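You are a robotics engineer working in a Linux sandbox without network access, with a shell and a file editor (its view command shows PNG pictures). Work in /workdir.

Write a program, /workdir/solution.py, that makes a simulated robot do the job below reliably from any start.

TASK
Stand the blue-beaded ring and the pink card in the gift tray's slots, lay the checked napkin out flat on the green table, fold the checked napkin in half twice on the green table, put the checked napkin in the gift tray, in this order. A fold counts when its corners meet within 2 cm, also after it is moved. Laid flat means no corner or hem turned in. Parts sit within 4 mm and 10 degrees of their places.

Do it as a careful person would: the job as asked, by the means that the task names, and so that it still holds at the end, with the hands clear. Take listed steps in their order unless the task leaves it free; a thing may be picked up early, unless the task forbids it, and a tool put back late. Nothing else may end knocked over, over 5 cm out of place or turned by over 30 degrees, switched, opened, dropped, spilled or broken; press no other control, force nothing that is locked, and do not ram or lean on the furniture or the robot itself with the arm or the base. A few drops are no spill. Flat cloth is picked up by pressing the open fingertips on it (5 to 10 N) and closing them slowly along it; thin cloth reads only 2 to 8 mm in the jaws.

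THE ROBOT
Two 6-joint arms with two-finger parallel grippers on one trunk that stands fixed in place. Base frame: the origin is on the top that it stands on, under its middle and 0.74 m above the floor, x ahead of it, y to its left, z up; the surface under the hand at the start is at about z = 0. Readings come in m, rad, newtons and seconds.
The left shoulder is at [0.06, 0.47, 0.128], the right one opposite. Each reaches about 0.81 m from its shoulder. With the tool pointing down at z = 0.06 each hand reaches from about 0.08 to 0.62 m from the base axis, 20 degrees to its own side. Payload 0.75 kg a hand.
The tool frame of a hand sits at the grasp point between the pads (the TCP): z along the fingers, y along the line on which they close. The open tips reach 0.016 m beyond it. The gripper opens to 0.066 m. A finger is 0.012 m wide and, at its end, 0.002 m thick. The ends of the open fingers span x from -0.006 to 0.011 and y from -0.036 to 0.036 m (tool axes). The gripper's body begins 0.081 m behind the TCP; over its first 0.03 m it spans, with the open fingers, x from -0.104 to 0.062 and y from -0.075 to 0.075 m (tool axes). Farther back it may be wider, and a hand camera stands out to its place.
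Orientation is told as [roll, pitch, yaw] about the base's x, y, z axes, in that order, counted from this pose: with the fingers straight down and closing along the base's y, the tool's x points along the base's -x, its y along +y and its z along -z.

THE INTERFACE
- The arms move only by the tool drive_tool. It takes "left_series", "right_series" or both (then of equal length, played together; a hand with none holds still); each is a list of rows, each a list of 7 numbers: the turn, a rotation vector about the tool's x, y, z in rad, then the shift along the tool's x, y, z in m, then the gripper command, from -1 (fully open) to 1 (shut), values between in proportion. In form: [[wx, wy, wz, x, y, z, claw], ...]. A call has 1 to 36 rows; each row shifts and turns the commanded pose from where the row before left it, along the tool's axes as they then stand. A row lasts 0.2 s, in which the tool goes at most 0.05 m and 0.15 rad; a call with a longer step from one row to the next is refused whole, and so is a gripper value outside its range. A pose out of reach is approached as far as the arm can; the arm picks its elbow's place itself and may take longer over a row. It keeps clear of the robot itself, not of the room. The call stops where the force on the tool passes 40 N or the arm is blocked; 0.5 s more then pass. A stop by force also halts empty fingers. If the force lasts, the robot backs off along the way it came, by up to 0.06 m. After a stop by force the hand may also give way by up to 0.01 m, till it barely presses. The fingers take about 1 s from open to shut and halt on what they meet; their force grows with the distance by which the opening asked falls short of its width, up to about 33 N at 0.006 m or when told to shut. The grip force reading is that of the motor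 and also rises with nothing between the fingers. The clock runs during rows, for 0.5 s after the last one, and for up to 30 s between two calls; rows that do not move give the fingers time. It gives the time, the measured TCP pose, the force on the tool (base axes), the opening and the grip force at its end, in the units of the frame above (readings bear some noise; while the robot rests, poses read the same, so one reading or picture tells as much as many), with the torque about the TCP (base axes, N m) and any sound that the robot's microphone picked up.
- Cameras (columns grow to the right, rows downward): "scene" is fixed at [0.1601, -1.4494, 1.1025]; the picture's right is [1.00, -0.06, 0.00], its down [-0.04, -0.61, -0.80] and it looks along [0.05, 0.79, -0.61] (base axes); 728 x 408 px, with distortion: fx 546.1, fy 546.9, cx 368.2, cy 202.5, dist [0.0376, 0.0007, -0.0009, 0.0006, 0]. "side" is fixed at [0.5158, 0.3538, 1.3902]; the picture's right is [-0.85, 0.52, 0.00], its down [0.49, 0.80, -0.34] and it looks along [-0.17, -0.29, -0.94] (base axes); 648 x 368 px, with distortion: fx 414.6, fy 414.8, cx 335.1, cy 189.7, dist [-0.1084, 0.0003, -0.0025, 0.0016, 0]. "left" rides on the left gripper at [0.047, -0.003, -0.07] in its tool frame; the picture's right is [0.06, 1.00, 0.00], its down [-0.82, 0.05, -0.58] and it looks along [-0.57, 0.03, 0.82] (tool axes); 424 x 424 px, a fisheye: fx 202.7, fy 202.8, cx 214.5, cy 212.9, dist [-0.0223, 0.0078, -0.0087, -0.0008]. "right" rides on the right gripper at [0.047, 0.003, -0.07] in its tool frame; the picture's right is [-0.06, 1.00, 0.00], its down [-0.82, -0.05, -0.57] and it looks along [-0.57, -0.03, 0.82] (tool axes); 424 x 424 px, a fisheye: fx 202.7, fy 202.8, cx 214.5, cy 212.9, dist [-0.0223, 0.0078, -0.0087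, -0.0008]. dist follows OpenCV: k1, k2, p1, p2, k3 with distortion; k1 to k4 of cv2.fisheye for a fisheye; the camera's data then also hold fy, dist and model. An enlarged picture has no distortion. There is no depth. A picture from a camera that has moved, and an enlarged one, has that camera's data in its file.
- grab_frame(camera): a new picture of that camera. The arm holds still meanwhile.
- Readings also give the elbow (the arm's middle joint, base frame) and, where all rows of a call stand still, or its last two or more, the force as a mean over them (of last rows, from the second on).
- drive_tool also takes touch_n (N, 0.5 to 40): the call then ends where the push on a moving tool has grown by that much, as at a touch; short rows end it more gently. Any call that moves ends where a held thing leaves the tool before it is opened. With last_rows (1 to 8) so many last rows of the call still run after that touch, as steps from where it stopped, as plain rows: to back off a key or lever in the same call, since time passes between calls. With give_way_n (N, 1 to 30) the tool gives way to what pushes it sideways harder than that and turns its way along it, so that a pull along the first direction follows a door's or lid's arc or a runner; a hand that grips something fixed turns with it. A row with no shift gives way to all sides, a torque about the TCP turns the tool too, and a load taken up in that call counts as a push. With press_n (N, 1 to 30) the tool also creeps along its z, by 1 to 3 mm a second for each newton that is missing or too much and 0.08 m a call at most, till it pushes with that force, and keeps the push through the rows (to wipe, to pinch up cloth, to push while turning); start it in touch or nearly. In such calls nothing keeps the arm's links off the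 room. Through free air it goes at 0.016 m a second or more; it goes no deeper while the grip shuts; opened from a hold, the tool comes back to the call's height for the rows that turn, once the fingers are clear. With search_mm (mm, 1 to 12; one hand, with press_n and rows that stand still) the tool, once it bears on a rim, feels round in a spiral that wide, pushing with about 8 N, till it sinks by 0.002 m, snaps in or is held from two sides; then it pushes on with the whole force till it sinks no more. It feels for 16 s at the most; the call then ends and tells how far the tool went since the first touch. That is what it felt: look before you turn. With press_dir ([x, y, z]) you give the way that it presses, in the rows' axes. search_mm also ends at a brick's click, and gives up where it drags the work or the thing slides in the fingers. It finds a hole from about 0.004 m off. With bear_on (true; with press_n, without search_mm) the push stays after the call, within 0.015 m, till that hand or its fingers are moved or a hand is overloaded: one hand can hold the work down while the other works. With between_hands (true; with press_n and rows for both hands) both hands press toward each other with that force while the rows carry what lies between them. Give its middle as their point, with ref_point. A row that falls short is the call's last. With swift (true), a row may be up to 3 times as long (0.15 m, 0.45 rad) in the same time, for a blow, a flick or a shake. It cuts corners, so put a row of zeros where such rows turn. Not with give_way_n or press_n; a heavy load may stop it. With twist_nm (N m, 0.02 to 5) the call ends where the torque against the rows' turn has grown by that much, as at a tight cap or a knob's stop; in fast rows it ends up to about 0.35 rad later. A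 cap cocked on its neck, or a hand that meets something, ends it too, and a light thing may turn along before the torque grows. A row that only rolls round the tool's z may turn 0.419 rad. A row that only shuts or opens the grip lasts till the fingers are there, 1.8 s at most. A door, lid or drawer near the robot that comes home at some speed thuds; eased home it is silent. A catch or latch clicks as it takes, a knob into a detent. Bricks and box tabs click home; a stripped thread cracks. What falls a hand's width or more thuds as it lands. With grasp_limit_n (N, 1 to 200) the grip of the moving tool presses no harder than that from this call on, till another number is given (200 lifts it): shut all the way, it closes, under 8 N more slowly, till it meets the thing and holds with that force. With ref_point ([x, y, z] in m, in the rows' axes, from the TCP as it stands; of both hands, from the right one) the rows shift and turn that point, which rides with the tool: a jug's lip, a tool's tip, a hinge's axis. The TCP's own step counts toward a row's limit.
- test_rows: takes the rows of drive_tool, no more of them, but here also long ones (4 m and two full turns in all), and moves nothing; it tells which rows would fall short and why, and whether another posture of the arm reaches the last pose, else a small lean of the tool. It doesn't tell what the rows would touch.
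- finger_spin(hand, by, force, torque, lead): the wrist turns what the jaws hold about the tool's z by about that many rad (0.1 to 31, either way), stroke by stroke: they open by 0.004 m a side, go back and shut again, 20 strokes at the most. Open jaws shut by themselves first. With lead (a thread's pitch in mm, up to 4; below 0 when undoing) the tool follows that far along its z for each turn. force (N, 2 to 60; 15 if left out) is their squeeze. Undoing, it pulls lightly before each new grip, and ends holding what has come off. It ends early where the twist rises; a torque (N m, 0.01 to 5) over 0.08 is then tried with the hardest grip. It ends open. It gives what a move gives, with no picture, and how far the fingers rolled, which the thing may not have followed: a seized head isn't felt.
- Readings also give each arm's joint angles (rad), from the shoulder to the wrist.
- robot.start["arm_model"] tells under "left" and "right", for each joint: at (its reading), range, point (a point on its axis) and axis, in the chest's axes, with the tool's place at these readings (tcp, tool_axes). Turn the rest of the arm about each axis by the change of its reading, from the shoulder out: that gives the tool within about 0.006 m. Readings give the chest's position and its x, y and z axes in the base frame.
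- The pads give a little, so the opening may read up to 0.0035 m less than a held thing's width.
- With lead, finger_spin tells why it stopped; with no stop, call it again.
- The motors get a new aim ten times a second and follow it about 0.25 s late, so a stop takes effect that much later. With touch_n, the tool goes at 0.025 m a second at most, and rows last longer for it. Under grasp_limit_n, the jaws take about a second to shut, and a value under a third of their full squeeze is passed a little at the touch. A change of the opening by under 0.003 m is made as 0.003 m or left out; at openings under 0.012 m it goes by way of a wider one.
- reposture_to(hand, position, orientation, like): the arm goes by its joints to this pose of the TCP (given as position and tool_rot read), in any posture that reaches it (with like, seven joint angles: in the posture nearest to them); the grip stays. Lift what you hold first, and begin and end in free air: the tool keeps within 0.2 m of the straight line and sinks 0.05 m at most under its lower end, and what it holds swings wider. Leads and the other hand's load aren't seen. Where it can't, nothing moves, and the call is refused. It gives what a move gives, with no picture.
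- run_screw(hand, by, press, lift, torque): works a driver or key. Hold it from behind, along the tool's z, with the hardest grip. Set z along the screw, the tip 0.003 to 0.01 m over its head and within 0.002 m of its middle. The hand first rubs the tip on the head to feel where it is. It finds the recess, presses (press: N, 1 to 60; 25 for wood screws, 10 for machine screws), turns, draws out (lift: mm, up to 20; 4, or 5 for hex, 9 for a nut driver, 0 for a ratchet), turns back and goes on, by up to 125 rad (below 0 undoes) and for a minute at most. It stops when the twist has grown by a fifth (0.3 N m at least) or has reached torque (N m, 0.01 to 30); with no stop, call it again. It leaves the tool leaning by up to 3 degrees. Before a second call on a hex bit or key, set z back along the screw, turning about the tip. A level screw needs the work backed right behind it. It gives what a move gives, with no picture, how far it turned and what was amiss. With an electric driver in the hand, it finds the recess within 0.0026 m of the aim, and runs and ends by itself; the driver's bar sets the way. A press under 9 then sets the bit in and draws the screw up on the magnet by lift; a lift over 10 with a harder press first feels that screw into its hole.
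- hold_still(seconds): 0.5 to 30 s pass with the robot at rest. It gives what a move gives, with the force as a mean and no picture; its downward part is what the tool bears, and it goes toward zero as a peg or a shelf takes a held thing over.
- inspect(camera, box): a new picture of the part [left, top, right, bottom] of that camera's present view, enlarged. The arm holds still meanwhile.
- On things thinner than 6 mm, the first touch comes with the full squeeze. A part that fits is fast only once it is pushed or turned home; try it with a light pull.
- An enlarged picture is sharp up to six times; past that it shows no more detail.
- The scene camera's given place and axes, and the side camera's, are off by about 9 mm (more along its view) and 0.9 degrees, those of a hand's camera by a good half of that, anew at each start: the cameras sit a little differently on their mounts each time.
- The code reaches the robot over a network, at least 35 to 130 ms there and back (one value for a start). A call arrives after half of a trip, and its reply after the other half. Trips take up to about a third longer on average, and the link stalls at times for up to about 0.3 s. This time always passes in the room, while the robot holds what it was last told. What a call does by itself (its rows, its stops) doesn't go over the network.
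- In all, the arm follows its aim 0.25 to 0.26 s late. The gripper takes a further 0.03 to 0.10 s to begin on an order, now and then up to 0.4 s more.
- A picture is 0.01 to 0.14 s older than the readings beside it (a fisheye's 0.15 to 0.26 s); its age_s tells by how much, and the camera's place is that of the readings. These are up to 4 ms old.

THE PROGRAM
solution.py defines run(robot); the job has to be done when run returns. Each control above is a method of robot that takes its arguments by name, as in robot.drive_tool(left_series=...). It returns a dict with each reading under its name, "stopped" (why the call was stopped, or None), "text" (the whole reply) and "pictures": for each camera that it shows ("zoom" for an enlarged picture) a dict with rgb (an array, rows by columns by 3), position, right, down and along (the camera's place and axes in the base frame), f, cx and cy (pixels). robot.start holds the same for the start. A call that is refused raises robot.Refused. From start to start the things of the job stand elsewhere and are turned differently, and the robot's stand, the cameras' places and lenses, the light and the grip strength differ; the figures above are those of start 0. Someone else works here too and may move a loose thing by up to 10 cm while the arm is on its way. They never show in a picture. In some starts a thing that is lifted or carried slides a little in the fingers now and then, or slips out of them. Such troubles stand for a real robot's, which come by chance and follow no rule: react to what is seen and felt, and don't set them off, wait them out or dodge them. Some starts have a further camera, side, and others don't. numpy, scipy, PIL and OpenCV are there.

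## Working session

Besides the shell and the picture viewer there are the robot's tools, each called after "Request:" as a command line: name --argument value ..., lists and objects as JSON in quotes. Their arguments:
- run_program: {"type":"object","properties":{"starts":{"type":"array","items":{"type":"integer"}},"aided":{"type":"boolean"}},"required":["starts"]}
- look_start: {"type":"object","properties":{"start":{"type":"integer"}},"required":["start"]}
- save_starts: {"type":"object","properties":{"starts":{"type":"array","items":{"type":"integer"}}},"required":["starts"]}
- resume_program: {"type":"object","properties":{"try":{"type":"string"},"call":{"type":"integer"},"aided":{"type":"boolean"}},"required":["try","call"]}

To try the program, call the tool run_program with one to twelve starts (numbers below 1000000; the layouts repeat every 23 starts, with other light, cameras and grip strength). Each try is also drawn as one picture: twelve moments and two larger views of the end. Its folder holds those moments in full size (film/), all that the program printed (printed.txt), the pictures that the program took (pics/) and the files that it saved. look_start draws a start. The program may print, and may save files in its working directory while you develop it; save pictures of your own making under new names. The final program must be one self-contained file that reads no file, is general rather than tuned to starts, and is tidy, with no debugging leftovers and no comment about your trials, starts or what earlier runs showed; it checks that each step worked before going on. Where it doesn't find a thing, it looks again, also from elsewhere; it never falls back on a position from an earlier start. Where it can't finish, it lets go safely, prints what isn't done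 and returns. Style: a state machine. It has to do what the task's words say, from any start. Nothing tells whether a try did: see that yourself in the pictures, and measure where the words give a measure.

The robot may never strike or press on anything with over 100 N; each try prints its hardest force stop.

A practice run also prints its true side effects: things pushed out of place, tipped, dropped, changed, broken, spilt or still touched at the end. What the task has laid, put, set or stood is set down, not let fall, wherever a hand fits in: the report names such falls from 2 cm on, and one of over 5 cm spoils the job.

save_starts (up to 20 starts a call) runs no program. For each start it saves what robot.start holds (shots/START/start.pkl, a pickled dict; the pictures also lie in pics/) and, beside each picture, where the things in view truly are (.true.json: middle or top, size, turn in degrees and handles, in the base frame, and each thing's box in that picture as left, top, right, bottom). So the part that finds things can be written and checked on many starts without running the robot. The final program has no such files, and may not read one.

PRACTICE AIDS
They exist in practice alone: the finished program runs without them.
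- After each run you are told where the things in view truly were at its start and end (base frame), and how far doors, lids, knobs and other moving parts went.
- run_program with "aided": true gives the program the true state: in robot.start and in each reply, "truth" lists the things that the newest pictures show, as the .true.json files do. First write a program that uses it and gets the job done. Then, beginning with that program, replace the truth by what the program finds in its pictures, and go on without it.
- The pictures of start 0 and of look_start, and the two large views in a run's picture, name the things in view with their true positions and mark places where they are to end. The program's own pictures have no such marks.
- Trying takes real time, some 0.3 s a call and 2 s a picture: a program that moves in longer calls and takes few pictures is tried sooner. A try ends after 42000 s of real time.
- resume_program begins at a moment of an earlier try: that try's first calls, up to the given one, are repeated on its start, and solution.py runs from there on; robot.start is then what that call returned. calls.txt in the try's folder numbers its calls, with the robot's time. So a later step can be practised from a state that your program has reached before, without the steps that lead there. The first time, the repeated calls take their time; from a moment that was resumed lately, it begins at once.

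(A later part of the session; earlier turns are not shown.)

```bash
cd /workdir && sed -n 360,710p src/g_cloth.py
```

```text
    def apart(self):
        return norm(self.body.left.pose.p - self.body.right.pose.p)

    def draw_taut(self, slack):
        """Part the hands by so much, or till the cloth holds them back; returns the span to keep."""
        for span in np.arange(self.span + 0.014, self.span + slack, 0.014):
            self.body.follow(self.abreast(self.up[-1:] * 2, span), step=0.004, free=False)
            if span - self.apart() > 0.008:
                return self.apart()
        return self.span + slack

    def run(self, slack=0.002):
        body = self.body
        body.follow(self.abreast(self.up, self.span), step=0.033, rest=1)
        taut = self.draw_taut(slack)
        LOG('taut', self.span, taut, self)
        for span in (taut, (taut + self.span) / 2, self.span):
            try:
                body.run(self.descent(span, {arm: arm.goal for arm in body.arms}), rest=1, free=False)
                LOG('laid')
                return
            except NoWay:
                continue
        raise NoWay("the hands can't lay the napkin down there")


def first_lay(options):
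    """The cheapest of several lays, given by cost and arguments, that the arms can carry out; or None."""
    for _, arguments in sorted(options, key=lambda option: option[0])[:20]:
        try:
            return Lay(*arguments)
        except NoWay:
            continue
    return None


def plan_spread(body, hem, middle):
    """A lay by a hem, with either hand at either of its ends; or None."""
    options, neat = [], hem.kind != "across" and norm(hem.grips[0].p - hem.grips[1].p) > 0.24
    grips = [grip._replace(p=grip.p - BITE / 2 * grip.outward) for grip in hem.grips]
    for ends in (grips, grips[::-1]):
        turn = wrap(np.pi / 2 - bearing(ends[0].p - ends[1].p))
        ahead = -np.sign(X @ rot(turn * Z) @ hem.inward) * X
        if abs(turn) < 2.1:
            pairs = compatible(body, {arm: pinch_choices(body, arm, grip, [0] if neat else (0, 0.25, -0.25))[:14]
                                      for arm, grip in zip(body.arms, ends)})
            way = (BENCH + 0.145 * ahead, 0.28 + 0.02 * ahead[0], 0.41 * ahead, HEM_LANDING if neat else None,
                   {arm: grip.outward for arm, grip in zip(body.arms, ends)})
            options += [(cost + 0.3 * abs(turn) - ahead[0], (body, choices, middle, turn, *way)) for cost, choices in pairs[:10]]
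    return first_lay(options)


def spread(body, lay, hem):
    """Lift the napkin by a hem, draw it taut and lay it out.

    After a neat lay, the fingers smooth the pinched places out as the jaws open."""
    pinch(body, lay.poses, BITE, lay.ways)
    lay.run(max(SIDE + 0.008 - hem.length, 0.004) if lay.landing else 1.1 * SIDE - lay.span)
    if not lay.landing:
        return release(body, body.arms)
    body.bear_down(body.arms, 4)
    work_jaws(body, {arm: rot(lay.turn * Z) @ way for arm, way in lay.ways.items()}, BITE)
    LOG('cloth', 'opened')
    body.move({arm: shifted(arm.aim, 0.02 * lay.ahead) for arm in body.arms}, step=0.008, free=False)
    withdraw(body, body.arms)


def fold_grips(corners, along, inset):
    """Grips at the middles of those two sides of the napkin that run about along a direction."""
    k = np.argmax(np.abs(unit(np.roll(corners, -1, 0) - corners)[:2] @ along))
    a, b, c, d = np.roll(corners, -k, 0)
    first, second = (a + b) / 2, (c + d) / 2
    inward = unit(second - first)
    return [Grip(first + inset * inward, bearing(b - a)), Grip(second - inset * inward, bearing(c - d))]


def on_middle_stripe(body, arm, pose):
    """A pinch under the hand, shifted along its jaws onto the middle of the nearest white stripe."""
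    top = TopView([body.look(arm)], body.room, LAYER, pose.p, (0.13, 0.13))
    axis = max(top.axes(), key=lambda axis: abs(axis @ pose.R[:, 1]))
    blue = top.middle @ axis - np.angle(top.stripes(axis).sum()) / (2 * np.pi) * CHECKS
    LOG('stripe', arm, top, wrap(blue + CHECKS / 2 - pose.p @ axis, CHECKS) * axis)
    return shifted(pose, wrap(blue + CHECKS / 2 - pose.p @ axis, CHECKS) * axis)


def lay_fold(body, lay, stroke):
    """Lift the pinched napkin so that it hangs in halves, and lay it down so.

    The rear fingers stay put as the jaws open, and then stroke the fold over."""
    lay.run()
    body.settle({arm: shifted(arm.aim, 0.003 * Z) for arm in body.arms}, 0.0015, 1)
    work_jaws(body, dict.fromkeys(body.arms, -X), 0.03)
    LOG('cloth', 'opened')
    body.move({arm: shifted(arm.aim, -stroke * X) for arm in body.arms}, step=0.008, free=False)
    LOG('stroked')
    withdraw(body, body.arms)


def fold_first(body, corners):
    """Fold the flat napkin by the middles of two sides; its open edge comes to face away from the robot."""
    options, grips = [], fold_grips(corners, X, 0.013)
    for ends in (grips, grips[::-1]):
        turn = wrap(np.pi / 2 - bearing(ends[0].p - ends[1].p), np.pi)
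        pairs = compatible(body, {arm: pinch_choices(body, arm, grip, [0])[:14] for arm, grip in zip(body.arms, ends)})
        options += [(cost + 5 * x, (body, choices, corners.mean(0), turn, x * X, 0.146, -0.27 * X, FOLD_LANDING))
                    for cost, choices in pairs[:3] for x in (0.24, 0.27)]
    lay = first_lay(options)
    if lay is None:
        raise NoWay("the napkin can't be folded where it lies")
    approach(body, lay.poses, DEEP_BITE)
    body.move({arm: shifted(pose, 0.025 * Z) for arm, pose in lay.poses.items()}, step=0.025, rest=2)
    press(body, {arm: shifted(on_middle_stripe(body, arm, pose), FOLD_SHIFT * X) for arm, pose in lay.poses.items()}, 4)
    body.grip(dict.fromkeys(body.arms, 0.0), pace=0.006)
    lift(body, body.arms)
    lay_fold(body, lay, 0.03)


def rolled(way, roll, skew, sense):
    """Tool axes whose jaws close in the upright plane of a way; the fingers lean along it by roll, to its left by skew."""
    return rot(-roll * np.cross(Z, way)) @ rot(skew * way) @ attitude(bearing(way) + sense * np.pi / 2)


def edge_of(corners, facing):
    """The ends of the napkin's side that about faces a way, the left one first as seen from outside."""
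    return [corners[np.argmax(corners @ (facing + side * np.cross(facing, Z)))] for side in (1, -1)]


def clasps(body, corners, way, skews, layers):
    """Ways to clasp the folded napkin by the middle of the edge where a way enters it, easiest first.

    The spine lies to the left of the way."""
    (left, right), (spine, loose) = body.arms, edge_of(corners, -way)
    across = unit(loose - spine)
    way = np.cross(Z, across)

    def point(along, inset, z):
        return at_height(spine + along * way + inset * across, z)

    def scooping(R, along, z):
        """The right hand's pose that has its lower fingertip at a place."""
        return Pose(point(along, 0.1, z) + OPEN / 2 * R[:, 1] * np.sign(R[2, 1]), R)

    turns = [rot(-0.035 * layers * way) @ attitude(bearing(way) + turn, lean, bearing(way))
             for turn in (0, np.pi) for lean in (0, 0.2, -0.2, -0.4)]
    pins = body.ranked(left, [Pose(point(0.025, 0.035, TOUCH + 0.0005 * layers), R) for R in turns])
    for _, pin, q in pins[:2]:
        raised = [Pose(at_height(pin.p + 0.02 * way + 0.02 * across, 0.05), rot(-skew * way) @ pin.R) for skew in (0.15, 0.3, 0.5)]
        ways = list(itertools.product(skews, (1, -1)))
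        entries = [scooping(rolled(way, SCOOP, *lean), 0.02, 0.007) for lean in ways]
        with left.supposing(0.0), right.supposing(OPEN):
            pairs = compatible(body, {left: body.ranked(left, raised), right: body.ranked(right, entries)})
        for _, choices in pairs[:12]:
            R = choices[right].pose.R
            entry = [scooping(R, -0.012, 0.047), scooping(R, -0.012, 0.007), choices[right].pose]
            try:
                body.plan({left: [shifted(pin, -FOLD_BITE / 2 * across), pin, choices[left].pose]}, {left: q}, skip=["arms"])
                body.plan({right: entry}, {right: choices[right].q}, skip=["arms"])
                yield Clasp(pin, choices[left].pose, -across, entry, choices[right].q)
            except NoWay:
                continue


def clasp(body, plan):
    """Take an edge with all its layers as they lie: the left hand raises it, and the right one gets a finger under it."""
    left, right = body.arms
    LOG('page', [np.round(p.R[:, 2], 1).tolist() + [round(float(p.R[0, 0]), 1)] for p in [plan.pin, plan.raised, plan.entry[2]]])
    nip(body, {left: plan.pin}, FOLD_BITE, {left: plan.outward})
    LOG('cloth', 'nipped')
    left.push = np.zeros(3)
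    body.move({left: plan.raised}, step=0.008, free=False)
    LOG('lifted', [left])
    LOG('cloth', 'pinched')
    if not holds_cloth(left):
        raise Trouble("a pinch came up empty")
    body.travel({right: right.solve(plan.entry[0], plan.q)}, widths={right: OPEN})
    body.move({right: plan.entry[1]}, step=0.015, rest=1)
    body.move({right: plan.entry[2]}, step=0.008, rest=1, free=False)
    body.grip({right: 0.0}, pace=0.009)
    LOG('cloth', 'clasped')
    body.grip({left: 0.03}, pace=0.01)
    body.move({left: backed(left.aim, 0.06)}, step=0.02, skip=["arms"])
    body.travel({left: left.parked})
    LOG('cloth', 'alone')
    if not holds_cloth(right):
        raise Trouble("the clasp missed the edge")


def jaw_toward(arm, way):
    """The way along a hand's jaws that is nearer to this one."""
    return arm.aim.R[:, 1] * np.sign(arm.aim.R[:, 1] @ way)


def lane(room):
    """Middles and bearings of the halved napkin on its way between mast and tray, till it hangs over the table's edge."""
    rim, inward, stops = room.boxes["near rim"], heading(room.table[0]), []
    for angle, share in ((0.5, 0.0), (0.36, 0.5), (0.22, 1.0)):
        way, left = heading(angle), heading(angle + np.pi / 2)
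        tray = (rectangle(rim.centre, rim.yaw, rim.size, 0.0) @ left).max()
        aside = max((tray - MAST_FOOT[0]) / 2, -MAST_FOOT[0] - SIDE / 4 - 0.03) * left
        clasp = aside - SIDE / 2 * way + (CLASP_PLACE - SIDE / 4) * left
        over = -(room.table[3] + OVERHANG + 0.006 + clasp @ inward) / (way @ inward)
        stops.append((aside + (0.29 + share * (over - 0.29)) * way, angle))
    return stops


def half_at_edge(top, middle, way):
    """Corners of the halved napkin that was slid to a place at the table's edge; None if it doesn't lie neatly there."""
    left = np.cross(Z, way)
    loose, hem, spine = (top.side(*(middle + np.reshape(ends, (2, 2)) @ [way, left])) for ends in (
        (-0.11, -0.085, 0.14, -0.085), (0.17, -0.055, 0.17, 0.055), (0.06, 0.085, 0.14, 0.085)))
    if not (loose and hem and spine):
        return None
    way, left = loose[1], np.cross(Z, loose[1])
    far = crossing((loose[0] + CLASP_PLACE * left, way), hem)
    return rectangle(far - SIDE / 2 * way + (SIDE / 4 - CLASP_PLACE) * left, bearing(way), (SIDE, SIDE / 2), 0.0)


def overhang(room, corners):
    """The place where the hem of such a half is clasped, and how far it is beyond the table's edge."""
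    hem = corners[0] + CLASP_PLACE * unit(corners[3] - corners[0])
    return hem, -room.on_table(hem)


def plan_turn(body, corners):
    """Joint angles to begin with, and the right hand's poses that get a finger under the hem and turn it onto the far hem."""
    right, way, (hem, over) = body.right, unit(corners[1] - corners[0]), overhang(body.room, corners)
    ways = list(itertools.product((0.1, 0.3), (1, -1)))

    def scooping(R, along, z):
        return Pose(at_height(hem + along * way, z) + OPEN / 2 * R[:, 1] * np.sign(R[2, 1]), R)

    for (skew, sense), twist in itertools.product(ways, (0.1, 0.3, 0.5)):
        R = rolled(way, 1.3, skew, sense)
        entry = [scooping(R, *place) for place in ((-0.03, 0.08), (-0.03, -0.025), (over - 0.003, -0.022),
                                                   (over - 0.003, 0.009), (CLASP_DEPTH, 0.009))]
        arc = [Pose(at_height(hem + along * way, z), rolled(way, roll, skew + share * (twist - skew), sense))
               for share, (along, z, roll) in zip(np.linspace(0.2, 1, len(PAGE_WAY)), PAGE_WAY)]
        q = right.solve(entry[0])
        try:
            if q is not None:
                with right.supposing(OPEN):
                    body.plan({right: entry[1:]}, {right: q}, skip=["arms"])
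                with right.supposing(0.02):
                    body.plan({right: entry[-1:] + arc + [backed(arc[-1], 0.06)]}, {right: q}, skip=["arms"])
                LOG('page', skew, sense, twist, round(over, 4))
                return q, entry[1:], arc
        except NoWay:
            continue
    raise NoWay("the napkin can't be folded where it lies")


def fold_second(body, corners):
    """Clasp the hem of the halved napkin where it hangs over the table's edge, and turn it onto the far hem."""
    right = body.right
    q, entry, arc = plan_turn(body, corners)
    body.travel(body.alone(right, q), widths={right: OPEN})
    body.move({right: entry[0]}, step=0.025, rest=1)
    body.move({right: entry[1]}, step=0.008, rest=1, free=False)
    body.follow({right: entry[2:]}, step=0.008, rest=1, free=False)
    work_jaws(body, {right: jaw_toward(right, Z)}, 0.0)
    body.follow({right: arc[:1]}, step=0.015, free=False)
    LOG('cloth', 'clasped')
    if not holds_cloth(right):
        raise Trouble("the clasp missed the hem")
    body.follow({right: arc[1:]}, step=0.015, rest=1, free=False)
    LOG('cloth', 'turned')
    work_jaws(body, {right: jaw_toward(right, Z)}, 0.02)
    body.move({right: backed(right.aim, 0.06)}, step=0.012)


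def folds_of(quad):
    """How often the napkin is folded in half, to judge by its outline; None if that fits no neat fold."""
    pairs = sorted((quad.sides[::2], quad.sides[1::2]), key=lambda pair: -pair.sum())
    for folds, (ranges, strays, cuts) in enumerate(OUTLINES):
        if quad.strays < strays and quad.cuts.max() < cuts and all(
                low < pair.min() and pair.max() < high for pair, (low, high) in zip(pairs, ranges)):
            return folds
    return None


def rumple(top):
    """The middle of where the top layer of the quartered napkin is rumpled or turned in; None if it lies smooth."""
    inner = top.depth[top.mask] > 0.016
    uneven = top.evenness()[inner] < 0.2
    LOG('rumple', uneven.mean())
    return top.cloth[inner][uneven].mean(0) if uneven.mean() > RUMPLED else None


def flap_is_home(top, corners, closed, tolerance):
    """Whether the top layer of the quartered napkin has its corner on the open corner of the outline."""
    k = np.argmin(corners @ closed)
    ways = unit(corners[k] - corners[[k - 1, k - 3]])
    tip = top.tip(corners[k] - 0.003 * ways.sum(0), ways)
    even = top.evenness()[norm(top.cloth - tip + 0.02 * ways.sum(0)) < 0.015].mean()
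    LOG('flap', (tip - corners[k]) @ ways.T, even)
    return norm(tip - corners[k]) < tolerance and even > 0.15


def smooth_flap(body, middle, facing, side):
    """Stroke the top layer of the quartered napkin from its fold toward the loose corner on one side.

    The fingertips feel for the cloth first, and then pass just above it, where they catch only what stands up."""
    right, width, skip = body.right, 0.04, ["bed"]
    start, end = at_height(middle + 0.05 * facing - 0.035 * side, TOUCH + 3 * LAYER), middle + 0.08 * (side - facing)
    turns, leans = np.array(list(itertools.product((0, np.pi), (0, 0.2, -0.2, 0.4, -0.4)))).T
    poses = [Pose(start, attitude(bearing(end - start) + turn, lean)) for turn, lean in zip(turns, leans)]
    with right.supposing(width):
        firsts = [first for _, first, q in body.ranked(right, poses, 5 * np.abs(leans), skip)
                  if body.ranked(right, [Pose(at_height(end, start[2]), first.R)], skip=skip)]
    if not firsts:
        raise NoWay("the napkin can't be smoothed where it lies")
    approach(body, {right: firsts[0]}, width)
    press(body, {right: firsts[0]}, 3)
    right.push = np.zeros(3)
    body.settle({right: Pose(at_height(start, right.pose.p[2] + 0.002), firsts[0].R)}, 0.001, 2, skip)
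    body.move({right: Pose(at_height(end, right.aim.p[2]), firsts[0].R)}, step=0.012, free=False, skip=skip)
    withdraw(body, [right])


def lies_in(top, quad, bed):
    """Whether the quartered napkin lies square within the tray's bed, on which its white hems don't show."""
    inside = box_distance(bed._replace(top=1.0), top.outline).max() < 0.004 and top.hidden < 0.12
    return inside and quad.strays < 0.008 and quad.cuts.max() < 0.018 and 0.15 < quad.sides.min() and quad.sides.max() < 0.182


def stow(body, corners, facing, bed):
    """Clasp the folded napkin by its last fold, which faces the tray, and draw it over the rim onto the bed."""
    right, forward = body.right, heading(bed.yaw - np.pi / 2)
    turn = rot(wrap(bearing(forward) - bearing(facing)) * Z)
    for plan in clasps(body, corners, -facing, (0.0, -0.15, -0.3, 0.15), 4):
        start = plan.entry[-1]
        aside = ((start.p - corners.mean(0)) @ np.cross(Z, facing) - 0.014) * np.cross(Z, forward)
        path = [shifted(start, 0.02 * facing + 0.02 * Z)] + [
            Pose(at_height(bed.centre + aside + along * forward, z), rot(raised * np.cross(Z, -forward)) @ turn @ start.R)
            for along, z, raised in ((-0.12, 0.06, 0.1), (-0.03, 0.055, 0.3), (0.05, 0.035, 0.45), (0.062, 0.026, 0.45))]
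        try:
            with right.supposing(0.02):
                body.plan({right: path}, {right: plan.q}, skip=["arms", "bed"])
        except NoWay:
            continue
        clasp(body, plan)
        body.follow({right: path}, step=0.02, rest=1, free=False, skip=["bed"])
        LOG('cloth', 'drawn')
        work_jaws(body, {right: jaw_toward(right, forward)}, 0.02)
        LOG('cloth', 'opened')
        body.move({right: backed(right.aim, 0.07)}, step=0.012, skip=["bed"])
        return
    raise NoWay("the folded napkin can't be brought to the tray from there")
```

```bash
cd /workdir && cat src/f_map.py; cat src/e_body.py
```

```text
from f_things import *

# ---------------------------------------------------------------------------- the napkin, seen from above

SIDE, LAYER = 0.34, 0.002   # of the napkin
CHECKS = 0.024              # from one of its blue stripes to the next
BITE = 0.046                # the jaws' opening for a pinch

Corner = namedtuple("Corner", "index p outward angle true")
# Where to pinch, the bearing along which the jaws close, and the way that the hand is to move as they open.
Grip = namedtuple("Grip", "p across outward", defaults=[np.zeros(3)])
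# Corners, lengths of the sides, how far the outline strays from the sides, and how far it stays from each corner.
Quad = namedtuple("Quad", "corners sides strays cuts")
Hem = namedtuple("Hem", "merit grips inward length kind")


def blur(values, width, order=0):
    return ndimage.gaussian_filter(values * 1.0, width, order)


def detail(image, mask):
    """An image less its local mean, within a mask."""
    return (image - blur(image * mask, 5) / np.maximum(blur(mask, 5), 1e-3)) * mask


def checks(pattern):
    """For each cell a number whose angle is four times that of the checks, and whose size is up to one."""
    saddle = blur(pattern, 2, (0, 2)) - blur(pattern, 2, (2, 0)) + 2j * blur(pattern, 2, (1, 1))
    return (pattern != 0) * saddle ** 2 / np.maximum(blur(np.abs(saddle) ** 2, 4), 1e-4)


def fit_line(points):
    """A point on the line through these points, and its direction from the first toward the last."""
    direction = np.linalg.svd(points - points.mean(0), full_matrices=False)[2][0]
    return points.mean(0), direction * np.sign(direction @ (points[-1] - points[0]))


def crossing(first, second):
    (a, u), (b, v) = first, second
    return a + u * np.cross(b - a, v)[2] / np.cross(u, v)[2]


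class TopView:
    """The napkin as several pictures show it, laid onto a grid at the height of a level."""

    CELL = 0.002

    def __init__(self, pictures, room, level=LAYER, centre=(0.33, 0.02), size=(0.88, 1.25)):
        self.origin = at_height(np.asarray(centre[:2]) - np.asarray(size) / 2, level)
        points = self.points(np.moveaxis(np.indices((np.array(size) / self.CELL).astype(int))[::-1], 0, -1))
        total, cloth, self.pattern, weave = (np.zeros(points.shape[:2], kind) for kind in (float, float, float, complex))
        bed = box_distance(room.boxes["bed"], points) < 0.005
        self.rgb = np.zeros(points.shape)  # dev
        for picture in pictures:
            view = picture.view()
            pixels = view.project(points)
            blue, red = sample(picture.blue, pixels), sample(picture.red, pixels)
            free = in_sight(picture, points) & (sample(picture.light, pixels) > 0.25)
            weight = np.minimum(ndimage.distance_transform_edt(free) / 10, 1) ** 2
            for z in (0.015, 0.03):
                weight[free] *= room.distance(points[free] + (view.p - points[free]) * z / view.p[2], ["bed"]) > 0.004
            weight *= (view.p[2] / norm(points - view.p)) ** 4 / norm(points - view.p) ** 2
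            share = np.clip((red + 0.5 * blue) / 0.195, 0, 1) * (blue > red)
            share[bed] = ndimage.binary_closing(blue - red > 0.25, np.ones((9, 9)))[bed]
            total += weight
            cloth += weight * share
            pattern = detail(blue - red, ndimage.binary_erosion(free & (share > 0.5)))
            self.pattern += weight ** 2 * pattern
            weave += weight * checks(pattern)
            self.rgb += weight[..., None] * np.stack([sample(picture.rgb[..., k], pixels) for k in range(3)], -1)  # dev
        seen = total > 0.02
        total = np.maximum(total, 1e-9)
        self.rgb /= total[..., None]  # dev
        self.share, self.weave, self.pattern = cloth / total, weave / total, self.pattern / total ** 2
        self.bare = ndimage.binary_dilation(seen & (self.share < 0.5), iterations=3) * 1.0
        free = (room.distance(points, ["bed"]) > 0.005 * ~bed) & (room.on_table(points) > 0)
        cloth = ndimage.binary_opening(seen & free & (self.share >= 0.5))
        found = blobs(ndimage.binary_fill_holes(cloth), 500)
        if not found:
            raise Unseen("the napkin is not in view")
        self.mask = max(found, key=lambda blob: np.abs(self.weave[blob]).sum())
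        self.depth = (ndimage.distance_transform_edt(self.mask) - 0.5) * self.CELL
        self.cloth = self.points(pixels_of(self.mask))
        self.area, self.middle = len(self.cloth) * self.CELL ** 2, self.cloth.mean(0)
        self.outline = self.trace()
        self.hidden = np.mean(sample(self.bare, self.cells(self.outline)) < 0.5)      # of the outline

    def points(self, cells):
        return self.origin + self.CELL * np.concatenate([cells[..., ::-1], 0 * cells[..., :1]], -1)

    def cells(self, points):
        return (np.asarray(points) - self.origin)[..., 1::-1] / self.CELL

    def trace(self):
        """Points round the napkin, a cell apart and counter-clockwise."""
        fine = cv2.resize(ndimage.gaussian_filter(self.mask.astype(np.float32), 0.7), None, fx=3, fy=3) > 0.5
        contour = max(cv2.findContours(fine.astype(np.uint8), cv2.RETR_EXTERNAL, cv2.CHAIN_APPROX_NONE)[0], key=len)
        points = ndimage.gaussian_filter1d(self.points((contour[:, 0] - 1) / 3), 2, axis=0, mode="wrap")
        along = np.r_[0, np.cumsum(norm(np.diff(points, axis=0)))]
        return np.array([np.interp(np.arange(0, along[-1], self.CELL), along, c) for c in points.T]).T

    def at(self, index):
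        return self.outline[np.asarray(index) % len(self.outline)]

    def grain(self, point, radius=0.018):
        """Bearing of the checks round a point, up to quarter turns, and how plain it is."""
        weave = self.weave[self.mask][norm(self.cloth - point) < radius]
        return -np.angle(weave.sum()) / 4, abs(weave.sum()) / max(np.abs(weave).sum(), 1e-9)

    def stripes(self, axis):
        """For each cell a number whose angle, when it is averaged with its neighbours, tells where the stripes cross an axis."""
        waves = np.zeros(self.mask.shape, complex)
        waves[self.mask] = self.pattern[self.mask] * np.exp(-2j * np.pi * (self.cloth - self.middle) @ axis / CHECKS)
        return waves

    def axes(self):
        angle = self.grain(self.middle, 0.12)[0]
        return np.array([heading(angle), heading(angle + np.pi / 2)])

    def chart(self):
        """Where each point of the outline is on the cloth, from its middle, to judge by the stripes on the way there."""
        axes, rays = self.axes(), self.cells(np.linspace(self.middle, self.outline, 120, axis=1))
        ahead = [np.unwrap(np.angle(sample(blur(self.stripes(axis), 3.5), rays)))[:, -1] for axis in axes]
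        chart = (self.outline - self.middle) @ axes.T + np.transpose(ahead) / (2 * np.pi) * CHECKS
        chart, middles = ndimage.median_filter(chart, (7, 1), mode="wrap"), CHECKS * np.arange(-2.5, 3)
        short = SIDE / 2 - np.abs(chart[..., None] - middles)
        return chart - middles[((np.abs(short) < 0.003).sum(0) - (short < -0.006).sum(0)).argmax(1)]

    def flaw(self):
        """The most cloth that is turned in at a corner or along a hem of the open napkin, or half of what is slack across it."""
        chart, flaws = self.chart(), []
        for mark in itertools.product((-1, -0.7, 0, 0.7, 1), repeat=2):
            way, mark = np.trunc(mark), SIDE / 2 * np.array(mark)
            if way.any():
                i, j = (norm(chart - end).argmin() for end in (mark, mark - SIDE * way))
                slack = norm(chart[i] - chart[j]) - norm(self.outline[i] - self.outline[j])
                missing = norm(mark - chart[i]) - 0.004 * way.all()
                flaws.append(missing if missing > 0.003 else 0.5 * slack)
        self.marks = flaws  # dev
        return max(flaws)

    def evenness(self):
        """For each point of the cloth, how well its checks carry on those around: about 0.7 where one layer lies smooth."""
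        fits = []
        for axis in self.axes():
            near, around = (blur(self.stripes(axis), width)[self.mask] for width in (4, 16))
            fits.append((near * np.exp(-1j * np.angle(around))).real)
        return np.minimum(*fits) / blur(self.mask, 4)[self.mask] / np.abs(self.pattern[self.mask]).mean()

    def tip(self, near, ways):
        """The top layer's corner near a point, to judge by the stripes inside it; the ways lead out over its two hems."""
        inside = (near - self.cloth) @ ways.T
        inside = np.abs(inside - 0.07).max(1) < 0.05
        places, pattern = self.cloth[inside] - near, self.pattern[self.mask][inside]
        axes = np.array([ways @ rot(turn * Z).T for turn in np.arange(-0.2, 0.2, 0.004)])
        stripes = np.exp(-2j * np.pi * axes @ places.T / CHECKS) @ pattern
        best = np.abs(stripes).sum(1).argmax()
        beyond = wrap((SIDE + CHECKS) / 2 - np.angle(stripes[best]) / (2 * np.pi) * CHECKS, CHECKS)
        return near + beyond @ axes[best]

    def corners(self, span=13):
        """The outline's convex corners; true ones are square, with both sides along the checks."""
        index = np.arange(len(self.outline))
        back, on = (unit(self.at(index + k * span) - self.at(index + k * 2)) for k in (-1, 1))
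        turn = np.arctan2(np.cross(-back, on)[:, 2], (-back * on).sum(1))
        corners = []
        for i in np.flatnonzero((turn > 0.5) & (turn == ndimage.maximum_filter1d(turn, span, mode="wrap"))):
            sides = [fit_line(self.at(i + k * np.arange(3, span + 1))) for k in (-1, 1)]
            p, inward = crossing(*sides), unit(sides[0][1] + sides[1][1])
            p = p if norm(p - self.at(i)) < 0.008 else self.at(i)
            angle = np.arccos(np.clip(sides[0][1] @ sides[1][1], -1, 1))
            grain, plain = self.grain(p + 0.025 * inward)
            askew = abs(wrap(bearing(inward) + np.pi / 4 - grain, np.pi / 2))
            square = np.exp(-((angle - 1.52) / 0.35) ** 2 - (askew / 0.3) ** 2) * min(1, 0.4 + plain)
            pointed = 0.6 * np.clip((1.3 - angle) / 0.3, 0, 1)
            if sample(self.bare, self.cells(self.at(i + np.arange(-span, span + 1)))).min() > 0.5:
                corners.append(Corner(i, p, -inward, angle, max(square, pointed)))
        return corners

    def has_room(self, grip):
        """Whether both open fingertips would stand on the cloth."""
        tips = [grip.p + a * (BITE / 2 + 0.003) * heading(grip.across) + b * 0.006 * heading(grip.across + np.pi / 2)
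                for a in (1, -1) for b in (1, -1)]
        return sample(self.depth, self.cells(tips)).min() > 0.003

    def grip_at(self, run, kind):
        """The first grip of a kind that has room, from the start of a run of the outline on."""
        sense = np.sign(run[-1] - run[0])
        for i in run[{"across": 10, "hem": 4}[kind]:len(run) // 2]:
            along = fit_line(self.at(i + sense * np.arange(-8, 13)))[1]
            inward = sense * np.cross(Z, along)
            grip = {"across": Grip(self.at(i) + (BITE / 2 + 0.009) * inward, bearing(inward)),
                    "hem": Grip(self.at(i) + 0.013 * inward, bearing(along), -along)}[kind]
            if self.has_room(grip):
                return grip
        return None

    def straight_run(self, corner, sense, corners):
        """The places of the outline from a corner on, for as long as it runs about straight."""
        run = corner.index + sense * np.arange(int(1.06 * SIDE / self.CELL))
        for end in range(20, len(run)):
            points = self.at(run[:end]) - corner.p
            if np.abs(np.cross(unit(points[-1]), points)[:, 2]).max() > 0.008 + 0.04 * norm(points[-1]):
                break
        last = [(k, other) for other in corners for k in range(max(20, end - 20), min(end + 5, len(run)))
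                if (run[k] - other.index) % len(self.outline) == 0]
        return (run[:last[0][0] + 1], last[0][1].true) if last else (run[:end - 8], 0.0)

    def hems(self):
        """Straight stretches of the outline to spread the napkin by, the likeliest whole hems first."""
        corners, hems = self.corners(), []
        for corner, sense in itertools.product(corners, (1, -1)):
            run, true = self.straight_run(corner, sense, corners)
            a, b = self.at(run[[0, -1]])
            length = norm(b - a)
            if length < 0.12:
                continue
            inward = sense * np.cross(Z, unit(b - a))
            grains = [self.grain(p + 0.014 * inward, 0.015)[0] for p in self.at(run[6:-6:8])]
            along = np.mean(np.abs(wrap(np.array(grains) - bearing(b - a), np.pi / 2)) < 0.3)
            merit = length / SIDE * (0.4 + along) + 0.5 * (corner.true + true) - 0.1 * inward[0]
            for kind, least, reach in (("across", 0.1, 0.024), ("hem", 0.16, 0.034)):
                grips = [self.grip_at(ends, kind) for ends in (run, run[::-1])]
                if None not in grips and norm(grips[0].p - grips[1].p) > least:
                    short = sum(max(abs((grip.p - end) @ unit(b - a)) - reach, 0) for grip, end in zip(grips, (a, b)))
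                    neat = (kind == "hem") * (3 * (length - 0.24) + 0.4 * (length > 0.3))
                    hems.append(Hem(merit - 6 * short + neat, grips, inward, length, kind))
        return sorted(hems, key=lambda hem: -hem.merit)

    def quad(self):
        """Straight sides fitted to the outline."""
        corners = np.c_[cv2.boxPoints(cv2.minAreaRect(self.outline[:, :2].astype(np.float32))), [self.origin[2]] * 4]
        for _ in range(3):
            along = unit(np.roll(corners, -1, 0) - corners)
            off = np.abs(np.cross(along, self.outline[:, None] - corners)[..., 2])
            apart = norm(self.outline[:, None] - corners)
            inner = apart.min(1) > 0.012 + 1.4 * apart.min(0).clip(0, 0.03)[apart.argmin(1)]
            points = [self.outline[inner & (off.argmin(1) == k)] for k in range(4)]
            if min(map(len, points)) < 10:
                return Quad(corners, np.zeros(4), 1.0, np.ones(4))
            sides = [fit_line(side) for side in points]
            corners = np.array([crossing(sides[k - 1], sides[k]) for k in range(4)])
        return Quad(corners, norm(np.roll(corners, -1, 0) - corners), off.min(1)[inner].max(),
                    norm(self.outline[:, None] - corners).min(0))

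    def side(self, a, b):
        """The line that the outline follows near a stretch from a to b; None unless it is straight there."""
        along = (self.outline - a) @ unit(b - a)
        near = (np.abs(np.cross(unit(b - a), self.outline - a)[:, 2]) < 0.025) & (along > 0) & (along < norm(b - a))
        points = self.outline[near][np.argsort(along[near])]
        if len(points) < 0.8 * norm(b - a) / self.CELL:
            return None
        middle, direction = fit_line(points)
        return (middle, direction) if np.abs(np.cross(direction, points - middle)[:, 2]).max() < 0.007 else None

    def across(self, facing):
        """The middles of the side that about faces a way, and of the side opposite."""
< truncated lines 258-268 >
...array([0.1, 0.08])                # radius and height of the room that an arm's base takes
MAST_FOOT = np.array([0.052, 0.1])              # and the foot of the robot's mast
THINNEST = 0.0007                               # shut jaws that read less hold no cloth
NEAR_MISS = re.compile(r"\(row (\d+):[^)]*short by 0\.0(0[0-3]\d*)? m and 0\.0([0-6]\d*)? rad")     # a row that is passed over
SHED = re.compile(r"stopped in row (\d+)[^:]*: the held thing left")    # and so is this one, if the hands miss nothing

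Box = namedtuple("Box", "centre yaw size top")
Choice = namedtuple("Choice", "cost pose q")


def box_distance(box, points):
    local = (points - at_height(box.centre, 0)) @ rot(box.yaw * Z)
    return outside(np.abs(local) - [box.size[0] / 2, box.size[1] / 2, box.top])


class Room:
    """What the arms have to keep clear of. Walls may rise from the table's far and left edges."""

    def __init__(self, shoulders):
        self.shoulders = shoulders
        self.table = np.array([0.0, 0.72, 0.57, 0.07, 0.6])
        self.frames, self.homes = {}, {}    # of the loose things: where they are, and where they were first grasped
        self.boxes = {"mast": Box(-0.02 * X, 0.0, (0.09, 0.045), 1.0)}

    def distance(self, points, skip=()):
        """How far points are from the walls and the things on the table."""
        gaps = [self.table[1 + k] - 0.005 - points @ heading(self.table[0] + k * np.pi / 2) for k in (0, 1)]
        gaps += [drum_distance(shoulder, ARM_BASE, points) for shoulder in self.shoulders]
        gaps += [drum_distance(0.0, MAST_FOOT, points)]
        return np.min(gaps + [box_distance(box, points) for name, box in self.boxes.items() if name not in skip], axis=0)

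    def on_table(self, points):
        """How far points are inside the table's edges."""
        return np.min([self.table[1 + k] - points @ heading(self.table[0] + k * np.pi / 2) for k in range(4)], axis=0)

    def gaps(self, balls, skip=()):
        """Least gap of an arm's balls to the room, and to the table, which its fingers may touch."""
        centres, radii = balls
        above = outside(np.stack([-self.on_table(centres), centres[:, 2]], -1))
        return (self.distance(centres, skip) - radii).min(), (above - radii)[:Arm.SOLID].min()

    def clearance(self, balls, skip=()):
        return min(self.gaps(balls, skip))


def gap_between(balls, others):
    return (norm(balls[0][:, None] - others[0]) - balls[1][:, None] - others[1]).min()


class Body:
    """Moves both arms by poses that the hands truly are to have, and takes pictures."""

    def __init__(self, robot):
        self.robot = robot
        self.left, self.right = self.arms = [Arm(robot.start, name) for name in ("left", "right")]
        self.room = Room([arm.shoulder for arm in self.arms])
        self.greens = {}

    def other(self, arm):
        return self.right if arm is self.left else self.left

    def note(self, reply):
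        for arm in self.arms:
            arm.read(reply)
        return reply

    def synchronise(self, arm):
        """Make the arm's commanded pose known, by sending it to where it is."""
        p, R = arm.reading
        turn = Rotation.from_matrix(R @ DOWN).as_euler("xyz")
        arm.take_reading_as_command()
        self.note(self.robot.reposture_to(hand=arm.name, position=(p - R @ TIP).tolist(),
                                          orientation=turn.tolist(), like=np.insert(arm.q, 2, 0.0).tolist()))

    def gaps(self, postures, skip=()):
        """Gap between the arms at these joint angles, and of each to the room, the table and the ceiling."""
        balls = {arm: arm.balls(postures.get(arm, arm.goal)) for arm in self.arms}
        return np.array([[1.0 if "arms" in skip else gap_between(*balls.values()) - 0.01, *self.room.gaps(balls[arm], skip),
                          (balls[arm][0][:, 2] - balls[arm][1]).min() - CEILING] for arm in postures])

    def clearance(self, postures, skip=()):
        return self.gaps(postures, skip)[:, :3].min()

    def ranked(self, arm, poses, costs=None, skip=()):
        """Those poses that the arm has reach and room for, with their cost and joint angles, easiest first."""
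        choices = []
        for pose, cost in zip(poses, np.zeros(len(poses)) if costs is None else costs):
            q = arm.solve(pose)
            room = -1 if q is None else self.room.clearance(arm.balls(q), skip=skip)
            if room > 0.003:
                cost += (np.exp(-room / 0.015) + np.exp(-arm.margin(q) / 0.15) + 0.5 * (1 + pose.R[2, 2])
                         + 0.05 * norm(q - arm.goal) + 0.03 * q[5] ** 2)
                choices.append(Choice(cost, pose, q))
        return sorted(choices, key=lambda choice: choice.cost)

    def play(self, tracks, free=True, **options):
        """Run tracks, each a list of joint angles and openings; a short one waits at its end."""
        series, marks, length = {arm: [] for arm in tracks}, [], max(len(track) for track in tracks.values())
        for i in range(length):
            steps = {arm: (arm.command, *arm.order(*track[min(i, len(track) - 1)])) for arm, track in tracks.items()}
            parts = max(rows_between(old, new, 0.047, 0.145) for old, new, _ in steps.values())
            marks += [i] * parts
            for arm, (old, new, claw) in steps.items():
                poses = [blend(old, new, k / parts) for k in range(parts + 1)]
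                series[arm] += [drive_row(a, b, claw) for a, b in zip(poses, poses[1:])]
        for first in range(0, len(marks), ROWS):
            reply = self.note(self.robot.drive_tool(
                **{arm.name + "_series": rows[first:first + ROWS] for arm, rows in series.items()}, **options))
            if reply["stopped"] or "approached as far as" in reply["text"]:
                for arm in tracks:
                    arm.berth += 0.005 * ("the robot's body" in reply["text"])
                    self.synchronise(arm)
                missing = any(arm.cargo or (arm.width < 0.001 and arm.gap < THINNEST) for arm in tracks)
                passed = not missing and SHED.search(reply["text"]) if reply["stopped"] else NEAR_MISS.search(reply["text"])
                if passed:
                    done = marks[min(first + int(passed[1]), len(marks)) - 1] + 1
                    rest = {arm: track[done:] or track[-1:] for arm, track in tracks.items()}
                    return self.play(rest, free, **options) if done < length or reply["stopped"] else None
                for arm in tracks:
                    arm.push = np.zeros(3)
                why = reply["stopped"] or "a row fell short"
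                raise Lost(why) if "left the tool" in why else Stopped(why)
        for arm in tracks if free else ():
            arm.learn()

    def plan(self, paths, starts, step=ROW_SHIFT, skip=()):
        """Joint angles, row by row, that take the hands in straight lines through equally long lists of poses."""
        corners = {arm: [arm.pose_at(starts[arm])] + list(path) for arm, path in paths.items()}
        least = min(0.0, self.clearance(starts, skip=skip) - 0.002)
        rows = [starts]
        for k in range(min(map(len, paths.values()))):
            count = max(rows_between(*corner[k:k + 2], step, ROW_TURN) for corner in corners.values())
            for t in np.arange(1, count + 1) / count:
                poses = {arm: blend(*corner[k:k + 2], t) for arm, corner in corners.items()}
                rows.append({arm: arm.solve(pose, rows[-1][arm]) for arm, pose in poses.items()})
                if any(q is None for q in rows[-1].values()) or self.clearance(rows[-1], skip=skip) < least:
                    raise NoWay(f"no way through {[pose.p.round(2).tolist() for pose in poses.values()]}")
        return {arm: [row[arm] for row in rows[1:]] for arm in paths}

    def run(self, plans, widths=None, rest=0, **options):
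        self.play({arm: [(q, (widths or {}).get(arm, arm.width)) for q in plan + plan[-1:] * rest]
                   for arm, plan in plans.items()}, **options)

    def follow(self, paths, step=ROW_SHIFT, skip=(), **options):
        self.run(self.plan(paths, {arm: arm.goal for arm in paths}, step, skip), **options)

    def move(self, poses, **options):
        self.follow({arm: [pose] for arm, pose in poses.items()}, **options)

    def swing(self, stops):
        """Joint angles, row by row, that pass through these postures with each joint at an even pace."""
        rows = []
        for a, b in zip(stops, stops[1:]):
            ways = [[arm.pose_at(q) for q in np.linspace(a[arm], b[arm], 7)] for arm in a]
            pace = max(max(norm(v.p - u.p) / ROW_SHIFT, norm(rotvec(v.R @ u.R.T)) / ROW_TURN)
                       for way in ways for u, v in zip(way, way[1:]))
            count = max(1, int(np.ceil(6 * pace)))
            rows += [{arm: a[arm] + (b[arm] - a[arm]) * (i + 1) / count for arm in a} for i in range(count)]
        return rows

    def detours(self, starts, ends):
        """Lists of postures to pass through, the simplest first."""
        def raised(postures, by, apart):
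            found = {arm: arm.solve(arm.upright(pose.p + by * Z + apart * arm.side * Y, yaw_of(pose.R)), q)
                     for arm, q in postures.items() for pose in [arm.pose_at(q)]}
            return {arm: postures[arm] if q is None else q for arm, q in found.items()}

        yield []
        lifts = [(raised(starts, *way), raised(ends, *way)) for way in ((0.06, 0), (0.06, 0.1), (0.15, 0))]
        for first, last in lifts:
            yield from ([first], [last], [first, last])
            for arm in starts if len(starts) > 1 else ():
                yield [first, {**first, arm: last[arm]}, last]
        aside = {arm: np.r_[arm.parked[:5], (starts[arm][5] + ends[arm][5]) / 2] for arm in starts}
        for (first, _), (_, last) in itertools.product(lifts[1:], repeat=2):
            for arm in starts:
                yield [first, {**first, arm: aside[arm]}, {**last, arm: aside[arm]}, last]
            yield [first, aside, last]
        rng = np.random.default_rng(0)
        for _ in range(60):
            via = {arm: (first[arm] + last[arm]) / 2 + rng.normal(0, 0.35, 6) * [1, 1, 1, 0.5, 1, 1] for arm in starts}
            if all(arm.margin(q) > 0 for arm, q in via.items()):
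                yield from ([via], [first, via, last])

    def travel(self, postures, widths=None, rest=1, skip=()):
        """Take the arms to these joint angles by a way that is well clear of everything."""
        starts = {arm: arm.goal for arm in postures}
        at_start, at_end = (self.gaps(stop, skip) - 0.003 for stop in (starts, postures))
        for vias in self.detours(starts, postures):
            rows = self.swing([starts, *vias, postures])
            if all((self.gaps(row, skip) > np.minimum(at_start + 0.003 * i, at_end + 0.003 * (len(rows) - 1 - i))
                    .clip(None, [0.012, 0.015, 0.02, 0.02])).all() for i, row in enumerate(rows)):
                return self.run({arm: [row[arm] for row in rows] for arm in postures}, widths, rest)
        raise NoWay("no free way for the arms")

    def alone(self, arm, q):
        """Postures for this arm at q, with the other one out of the way."""
        return {arm: q, self.other(arm): self.other(arm).parked}

    def settle(self, poses, tolerance=0.001, tries=3, skip=()):
        """Move in free air, and correct till the fingertips are within a tolerance."""
        for _ in range(tries):
            poses = {arm: pose for arm, pose in poses.items() if norm(arm.pose.p - pose.p) > tolerance}
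            if poses:
                self.move(poses, rest=1, skip=skip)

    def bear_down(self, arms, force):
        """From just above, lower the fingertips till they sink no more, and press with this force."""
        for arm in arms:
            arm.push = -force * Z
        for _ in range(10):
            heights = {arm: arm.pose.p[2] for arm in arms}
            self.play({arm: [(arm.goal, arm.width)] * 2 for arm in arms}, free=False)
            arms = [arm for arm in arms if heights[arm] - arm.pose.p[2] > 0.0008]
            if not arms:
                return
            for arm in arms:
                sunk = shifted(arm.chain(arm.goal)[0], (arm.pose.p[2] - heights[arm]) * Z)
                arm.goal = arm.invert(sunk, arm.goal)[0]
        raise Trouble("the fingertips found nothing to bear on")

    def grip(self, widths, pace=None, **options):
        """Set the openings; with a pace, by about so much in each row."""
        count = 1 if pace is None else max(1, int(max(abs(w - arm.width) for arm, w in widths.items()) / pace))
        self.play({arm: [(arm.goal + 0.0003 * ((count - 1 - i) % 2), arm.width + (w - arm.width) * (i + 1) / count)
                         for i in range(count)] for arm, w in widths.items()}, free=False, **options)

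    def look(self, arm):
        data = self.robot.grab_frame(camera=arm.name)["pictures"][arm.name]
        return Picture(arm, data, self.greens.get(arm))

    def zoom(self, arm, point, radius):
        """An enlarged picture of a ball around a point."""
        view = View(self.robot.start["pictures"][arm.name], arm.camera_at(arm.q))
        half = view.focal[0] * min(np.arctan2(radius, norm(point - view.p)), 0.64)
        box = np.clip(view.project(point) + [[-half], [half]], 0, 2 * view.centre.min())
        data = self.robot.inspect(camera=arm.name, box=[int(v) for v in box.ravel()])["pictures"]["zoom"]
        return Picture(arm, data, self.greens.get(arm))


# Tips' x, y (toward the arm's own side) and z, the tool's yaw (inward) and lean, and the lean's bearing.
SURVEY = {"left": [(0.38, 0.33, 0.24, 0.3, 0.0, 0.3), (0.33, 0.34, 0.18, -0.9, 0.0, 0.0),
                   (0.36, 0.25, 0.16, 0.9, -0.3, 0.9), (0.30, 0.22, 0.20, 2.3, -0.1, 0.9),
                   (0.24, 0.12, 0.17, 2.6, 0.2, 2.0), (0.33, 0.00, 0.20, 1.5, 0.35, 1.2),
                   (0.42, -0.08, 0.15, 1.3, 0.75, 1.0), (0.27, -0.12, 0.16, 1.0, 0.7, 1.2)],
          "right": [(0.36, 0.16, 0.22, 0.9, 0.3, 0.9), (0.27, 0.14, 0.17, 2.4, 0.0, 0.9),
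                    (0.26, 0.36, 0.24, 0.0, -0.2, 0.5), (0.38, 0.30, 0.14, -0.7, 0.0, 0.0),
                    (0.31, 0.32, 0.17, 0.9, -0.35, 0.6), (0.45, 0.36, 0.19, 0.1, -0.1, 0.3),
                    (0.33, 0.42, 0.20, -1.4, 0.2, -0.8), (0.42, 0.42, 0.13, 2.0, 0.3, 1.5)]}


def survey(body, higher):
    """Pictures of the table from a round of postures, raised by so much."""
    pictures = []
    for stop in zip(*(SURVEY[arm.name] for arm in body.arms)):
        postures = {}
        for arm, (x, y, z, yaw, lean, toward) in zip(body.arms, stop):
            postures[arm] = arm.solve(Pose(np.array([x, arm.side * y, z + higher]),
                                           attitude(-arm.side * yaw, lean, -arm.side * toward)))
        body.travel(postures, widths=dict.fromkeys(body.arms, OPEN))
        pictures += [body.look(arm) for arm in body.arms]
    return pictures
```

```bash
cd /workdir && ls runs/109_start113 | head -20; tail -30 runs/109_start113/out.txt | cut -c1-260; echo; sed -n 570,592p runs/109_start113/calls.txt | cut -c1-200; echo; head -40 runs/109_start106/out.txt | cut -c1-220; sed -n 28,42p runs/109_start106/calls.txt | cut -c1-200; ls runs/109_start106/film
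```

```text
c000.pkl
c026.pkl
c043.pkl
c067.pkl
c080.pkl
c093.pkl
c109.pkl
c137.pkl
c139.pkl
c154.pkl
c163.pkl
c180.pkl
c214.pkl
c232.pkl
c249.pkl
c265.pkl
c282.pkl
c301.pkl
c320.pkl
c338.pkl
 521 span 0.236 -> 0.250 [0.0018, 0.0021]
[real 5281] 527 t1109 == inspect_napkin
 530 NAP area 0.1123 dev 5 sides [337 345 344 316] folds (None, None) | open 0.93 top 17 cuts [10  3  7 17]
     flaw 25.1 corners [ 1. 25. -1. 12.] z [1. 1. 1. 1.]
[real 5291] 530 t1112 == flatten
 530 hem 1.99H [494 -99] [476 164]
     held 0 1
 537 pinch [[0.3, -1.0, -1.6], [-0.4, 0.6, -1.0]] [0.0, 0.0018] [0.0, 0.0018]
flatten: a pinch came up empty
   at lift:133<pinch:164<spread:416<flatten:198
[real 5421] 543 t1137 == inspect_napkin
 549 NAP area 0.1084 dev 7 sides [347 343 316 314] folds (None, None) | open 0.91 top 18 cuts [ 4  6  9 17]
     flaw 21.4 corners [ 8. 18.  6. 12.] z [1. 1. 1. 1.]
[real 5444] 549 t1144 == flatten
 549 hem 1.81H [ 182 -114] [182 160]
     held 3 2
 556 pinch [[0.5, -0.1, 0.6], [-0.7, -0.2, -1.4]] [0.0018, 0.0021] [0.0018, 0.0021]
 557 span 0.228 -> 0.241 [0.0018, 0.0021]
[real 5632] 563 t1180 == inspect_napkin
 566 NAP area 0.1169 dev 3 sides [349 344 336 339] folds (0, None) | open 0.98 top 10 cuts [11  1  6 16]
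     flaw 12.9 corners [ 2.  1.  1. 13.] z [3. 1. 2. 1.]
[real 5642] 566 t1183 == flatten
 566 hem 1.71H [504 -91] [480 167]
     held 0 1
 573 pinch [[-0.2, 0.2, -1.7], [1.4, 0.0, -0.2]] [0.0021, 0.0018] [0.0021, 0.0018]
 576 span 0.213 -> 0.251 [0.0021, 0.0018]
[real 5832] 582 t1220 == inspect_napkin
 585 NAP area 0.0356 dev 32 sides [130 172 284 245] folds (None, None) | open 0.25 top 316 cuts [ 5  6 15 31]
Not done: lay the napkin out flat; fold the napkin twice; put the napkin in the tray.
END 1227 calls 586 ring [ 455 -266   51] y-90 t0 card [ 455 -387   43] y90 t0 stand [234 404  13] y-100 t0 block [208 276  15] y-86 t0 open 0.34 top 246

570 1192.6 s drive_tool
571 1193.6 s drive_tool
572 1195.5 s drive_tool
573 1197.1 s drive_tool
574 1201.4 s drive_tool
575 1202.5 s drive_tool
576 1203.5 s drive_tool
577 1211.6 s drive_tool
578 1214.0 s drive_tool
579 1215.0 s drive_tool
580 1216.8 s drive_tool
581 1218.1 s drive_tool
582 1219.6 s drive_tool
583 1222.5 s drive_tool
584 1222.5 s grab_frame
585 1222.7 s grab_frame
586 1227.8 s drive_tool

[real 0] 0 t0 == survey
  calibrated [-0.0004  0.7441  0.6327  0.0848  0.6199] [ 0.3325 -0.3295  0.0026] 0.20465784575627546
 33 fit l ring [2.8 0.4 5.5] [-0.   0.4  1.5] q0.74 | ring [122 279  38] y-109 t0
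[real 174] 33 t51 == ring
 35 fit l ring [0. 0. 0.] [0. 0. 0.] q0.00 | ring [  5 275  18] y-113 t67
ring: the ring is not where it was
   at take:248<seize:273<bring:334<<genexpr>:108<ring:108
[real 199] 35 t64 == ring
 39 any ring [-29.4 289.5   0.5] [53.  40.5 59.3] 0.56 | ring [  5 275  18] y-113 t67
 42 fit l fallen ring [ 0.1  6.9 -0.9] [ 4.1 -2.9  2.7] q0.90 | fallen ring [  5 275  18] y-113 t67
ring: the fallen ring is out of reach
   at ring:104
[real 253] 42 t84 == ring
 46 any ring [-28.5 290.7  -2.1] [52.9 37.2 59.8] 0.61 | ring [  5 275  18] y-113 t67
 49 fit l fallen ring [-1.2  9.4  0.9] [ 5.9 -0.9  1.2] q0.88 | fallen ring [  5 275  18] y-113 t67
ring: the fallen ring is out of reach
   at ring:104
[real 311] 49 t105 == ring
 53 any ring [-28.1 290.5  -1.5] [50.3 35.9 60.1] 0.63 | ring [  5 275  18] y-113 t67
 56 fit l fallen ring [-1.3  9.1  0.2] [ 8.7 -1.2  1.8] q0.88 | fallen ring [  5 275  18] y-113 t67
ring: the fallen ring is out of reach
   at ring:104
[real 373] 56 t130 == ring
 60 any ring [-28.7 290.9  -2.7] [51.4 36.  59.7] 0.62 | ring [  5 275  18] y-113 t67
 63 fit l fallen ring [-1.5  9.8  1.5] [ 7.6 -0.6  1.6] q0.90 | fallen ring [  5 275  18] y-113 t67
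ring: the fallen ring is out of reach
   at ring:104
[real 428] 63 t152 == ring
 67 any ring [-28.5 291.9  -1.3] [52.9 37.4 58.8] 0.62 | ring [  5 275  18] y-113 t67
 70 fit l fallen ring [-2.5  8.3  0.5] [ 5.6 -0.6  2.1] q0.89 | fallen ring [  5 275  18] y-113 t67
ring: the fallen ring is out of reach
   at ring:104
[real 482] 70 t173 == ring
 74 any ring [-28.5 290.7  -0.9] [51.8 36.3 60.8] 0.63 | ring [  5 275  18] y-113 t67
 77 fit l fallen ring [-1.4  8.5  0.4] [ 7.1 -1.2  0.6] q0.90 | fallen ring [  5 275  18] y-113 t67
ring: the fallen ring is out of reach
   at ring:104
[real 534] 77 t196 == ring
 81 any ring [-28.6 291.5  -1.2] [52.3 36.7 59.6] 0.64 | ring [  5 275  18] y-113 t67
 84 fit l fallen ring [-2.2  8.5  1.1] [ 6.4 -0.7  1.4] q0.91 | fallen ring [  5 275  18] y-113 t67
28 45.2 s grab_frame
29 48.6 s drive_tool
30 48.7 s grab_frame
31 50.9 s drive_tool
32 51.0 s grab_frame
33 51.0 s inspect
34 63.9 s drive_tool
35 63.9 s inspect
36 68.2 s drive_tool
37 68.3 s grab_frame
38 74.6 s drive_tool
39 74.7 s grab_frame
40 83.6 s drive_tool
41 83.7 s grab_frame
42 83.8 s inspect
00_0s.png
01_45s.png
02_84s.png
03_152s.png
04_195s.png
05_292s.png
06_381s.png
07_539s.png
08_671s.png
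09_932s.png
10_1099s.png
11_1264s.png
```

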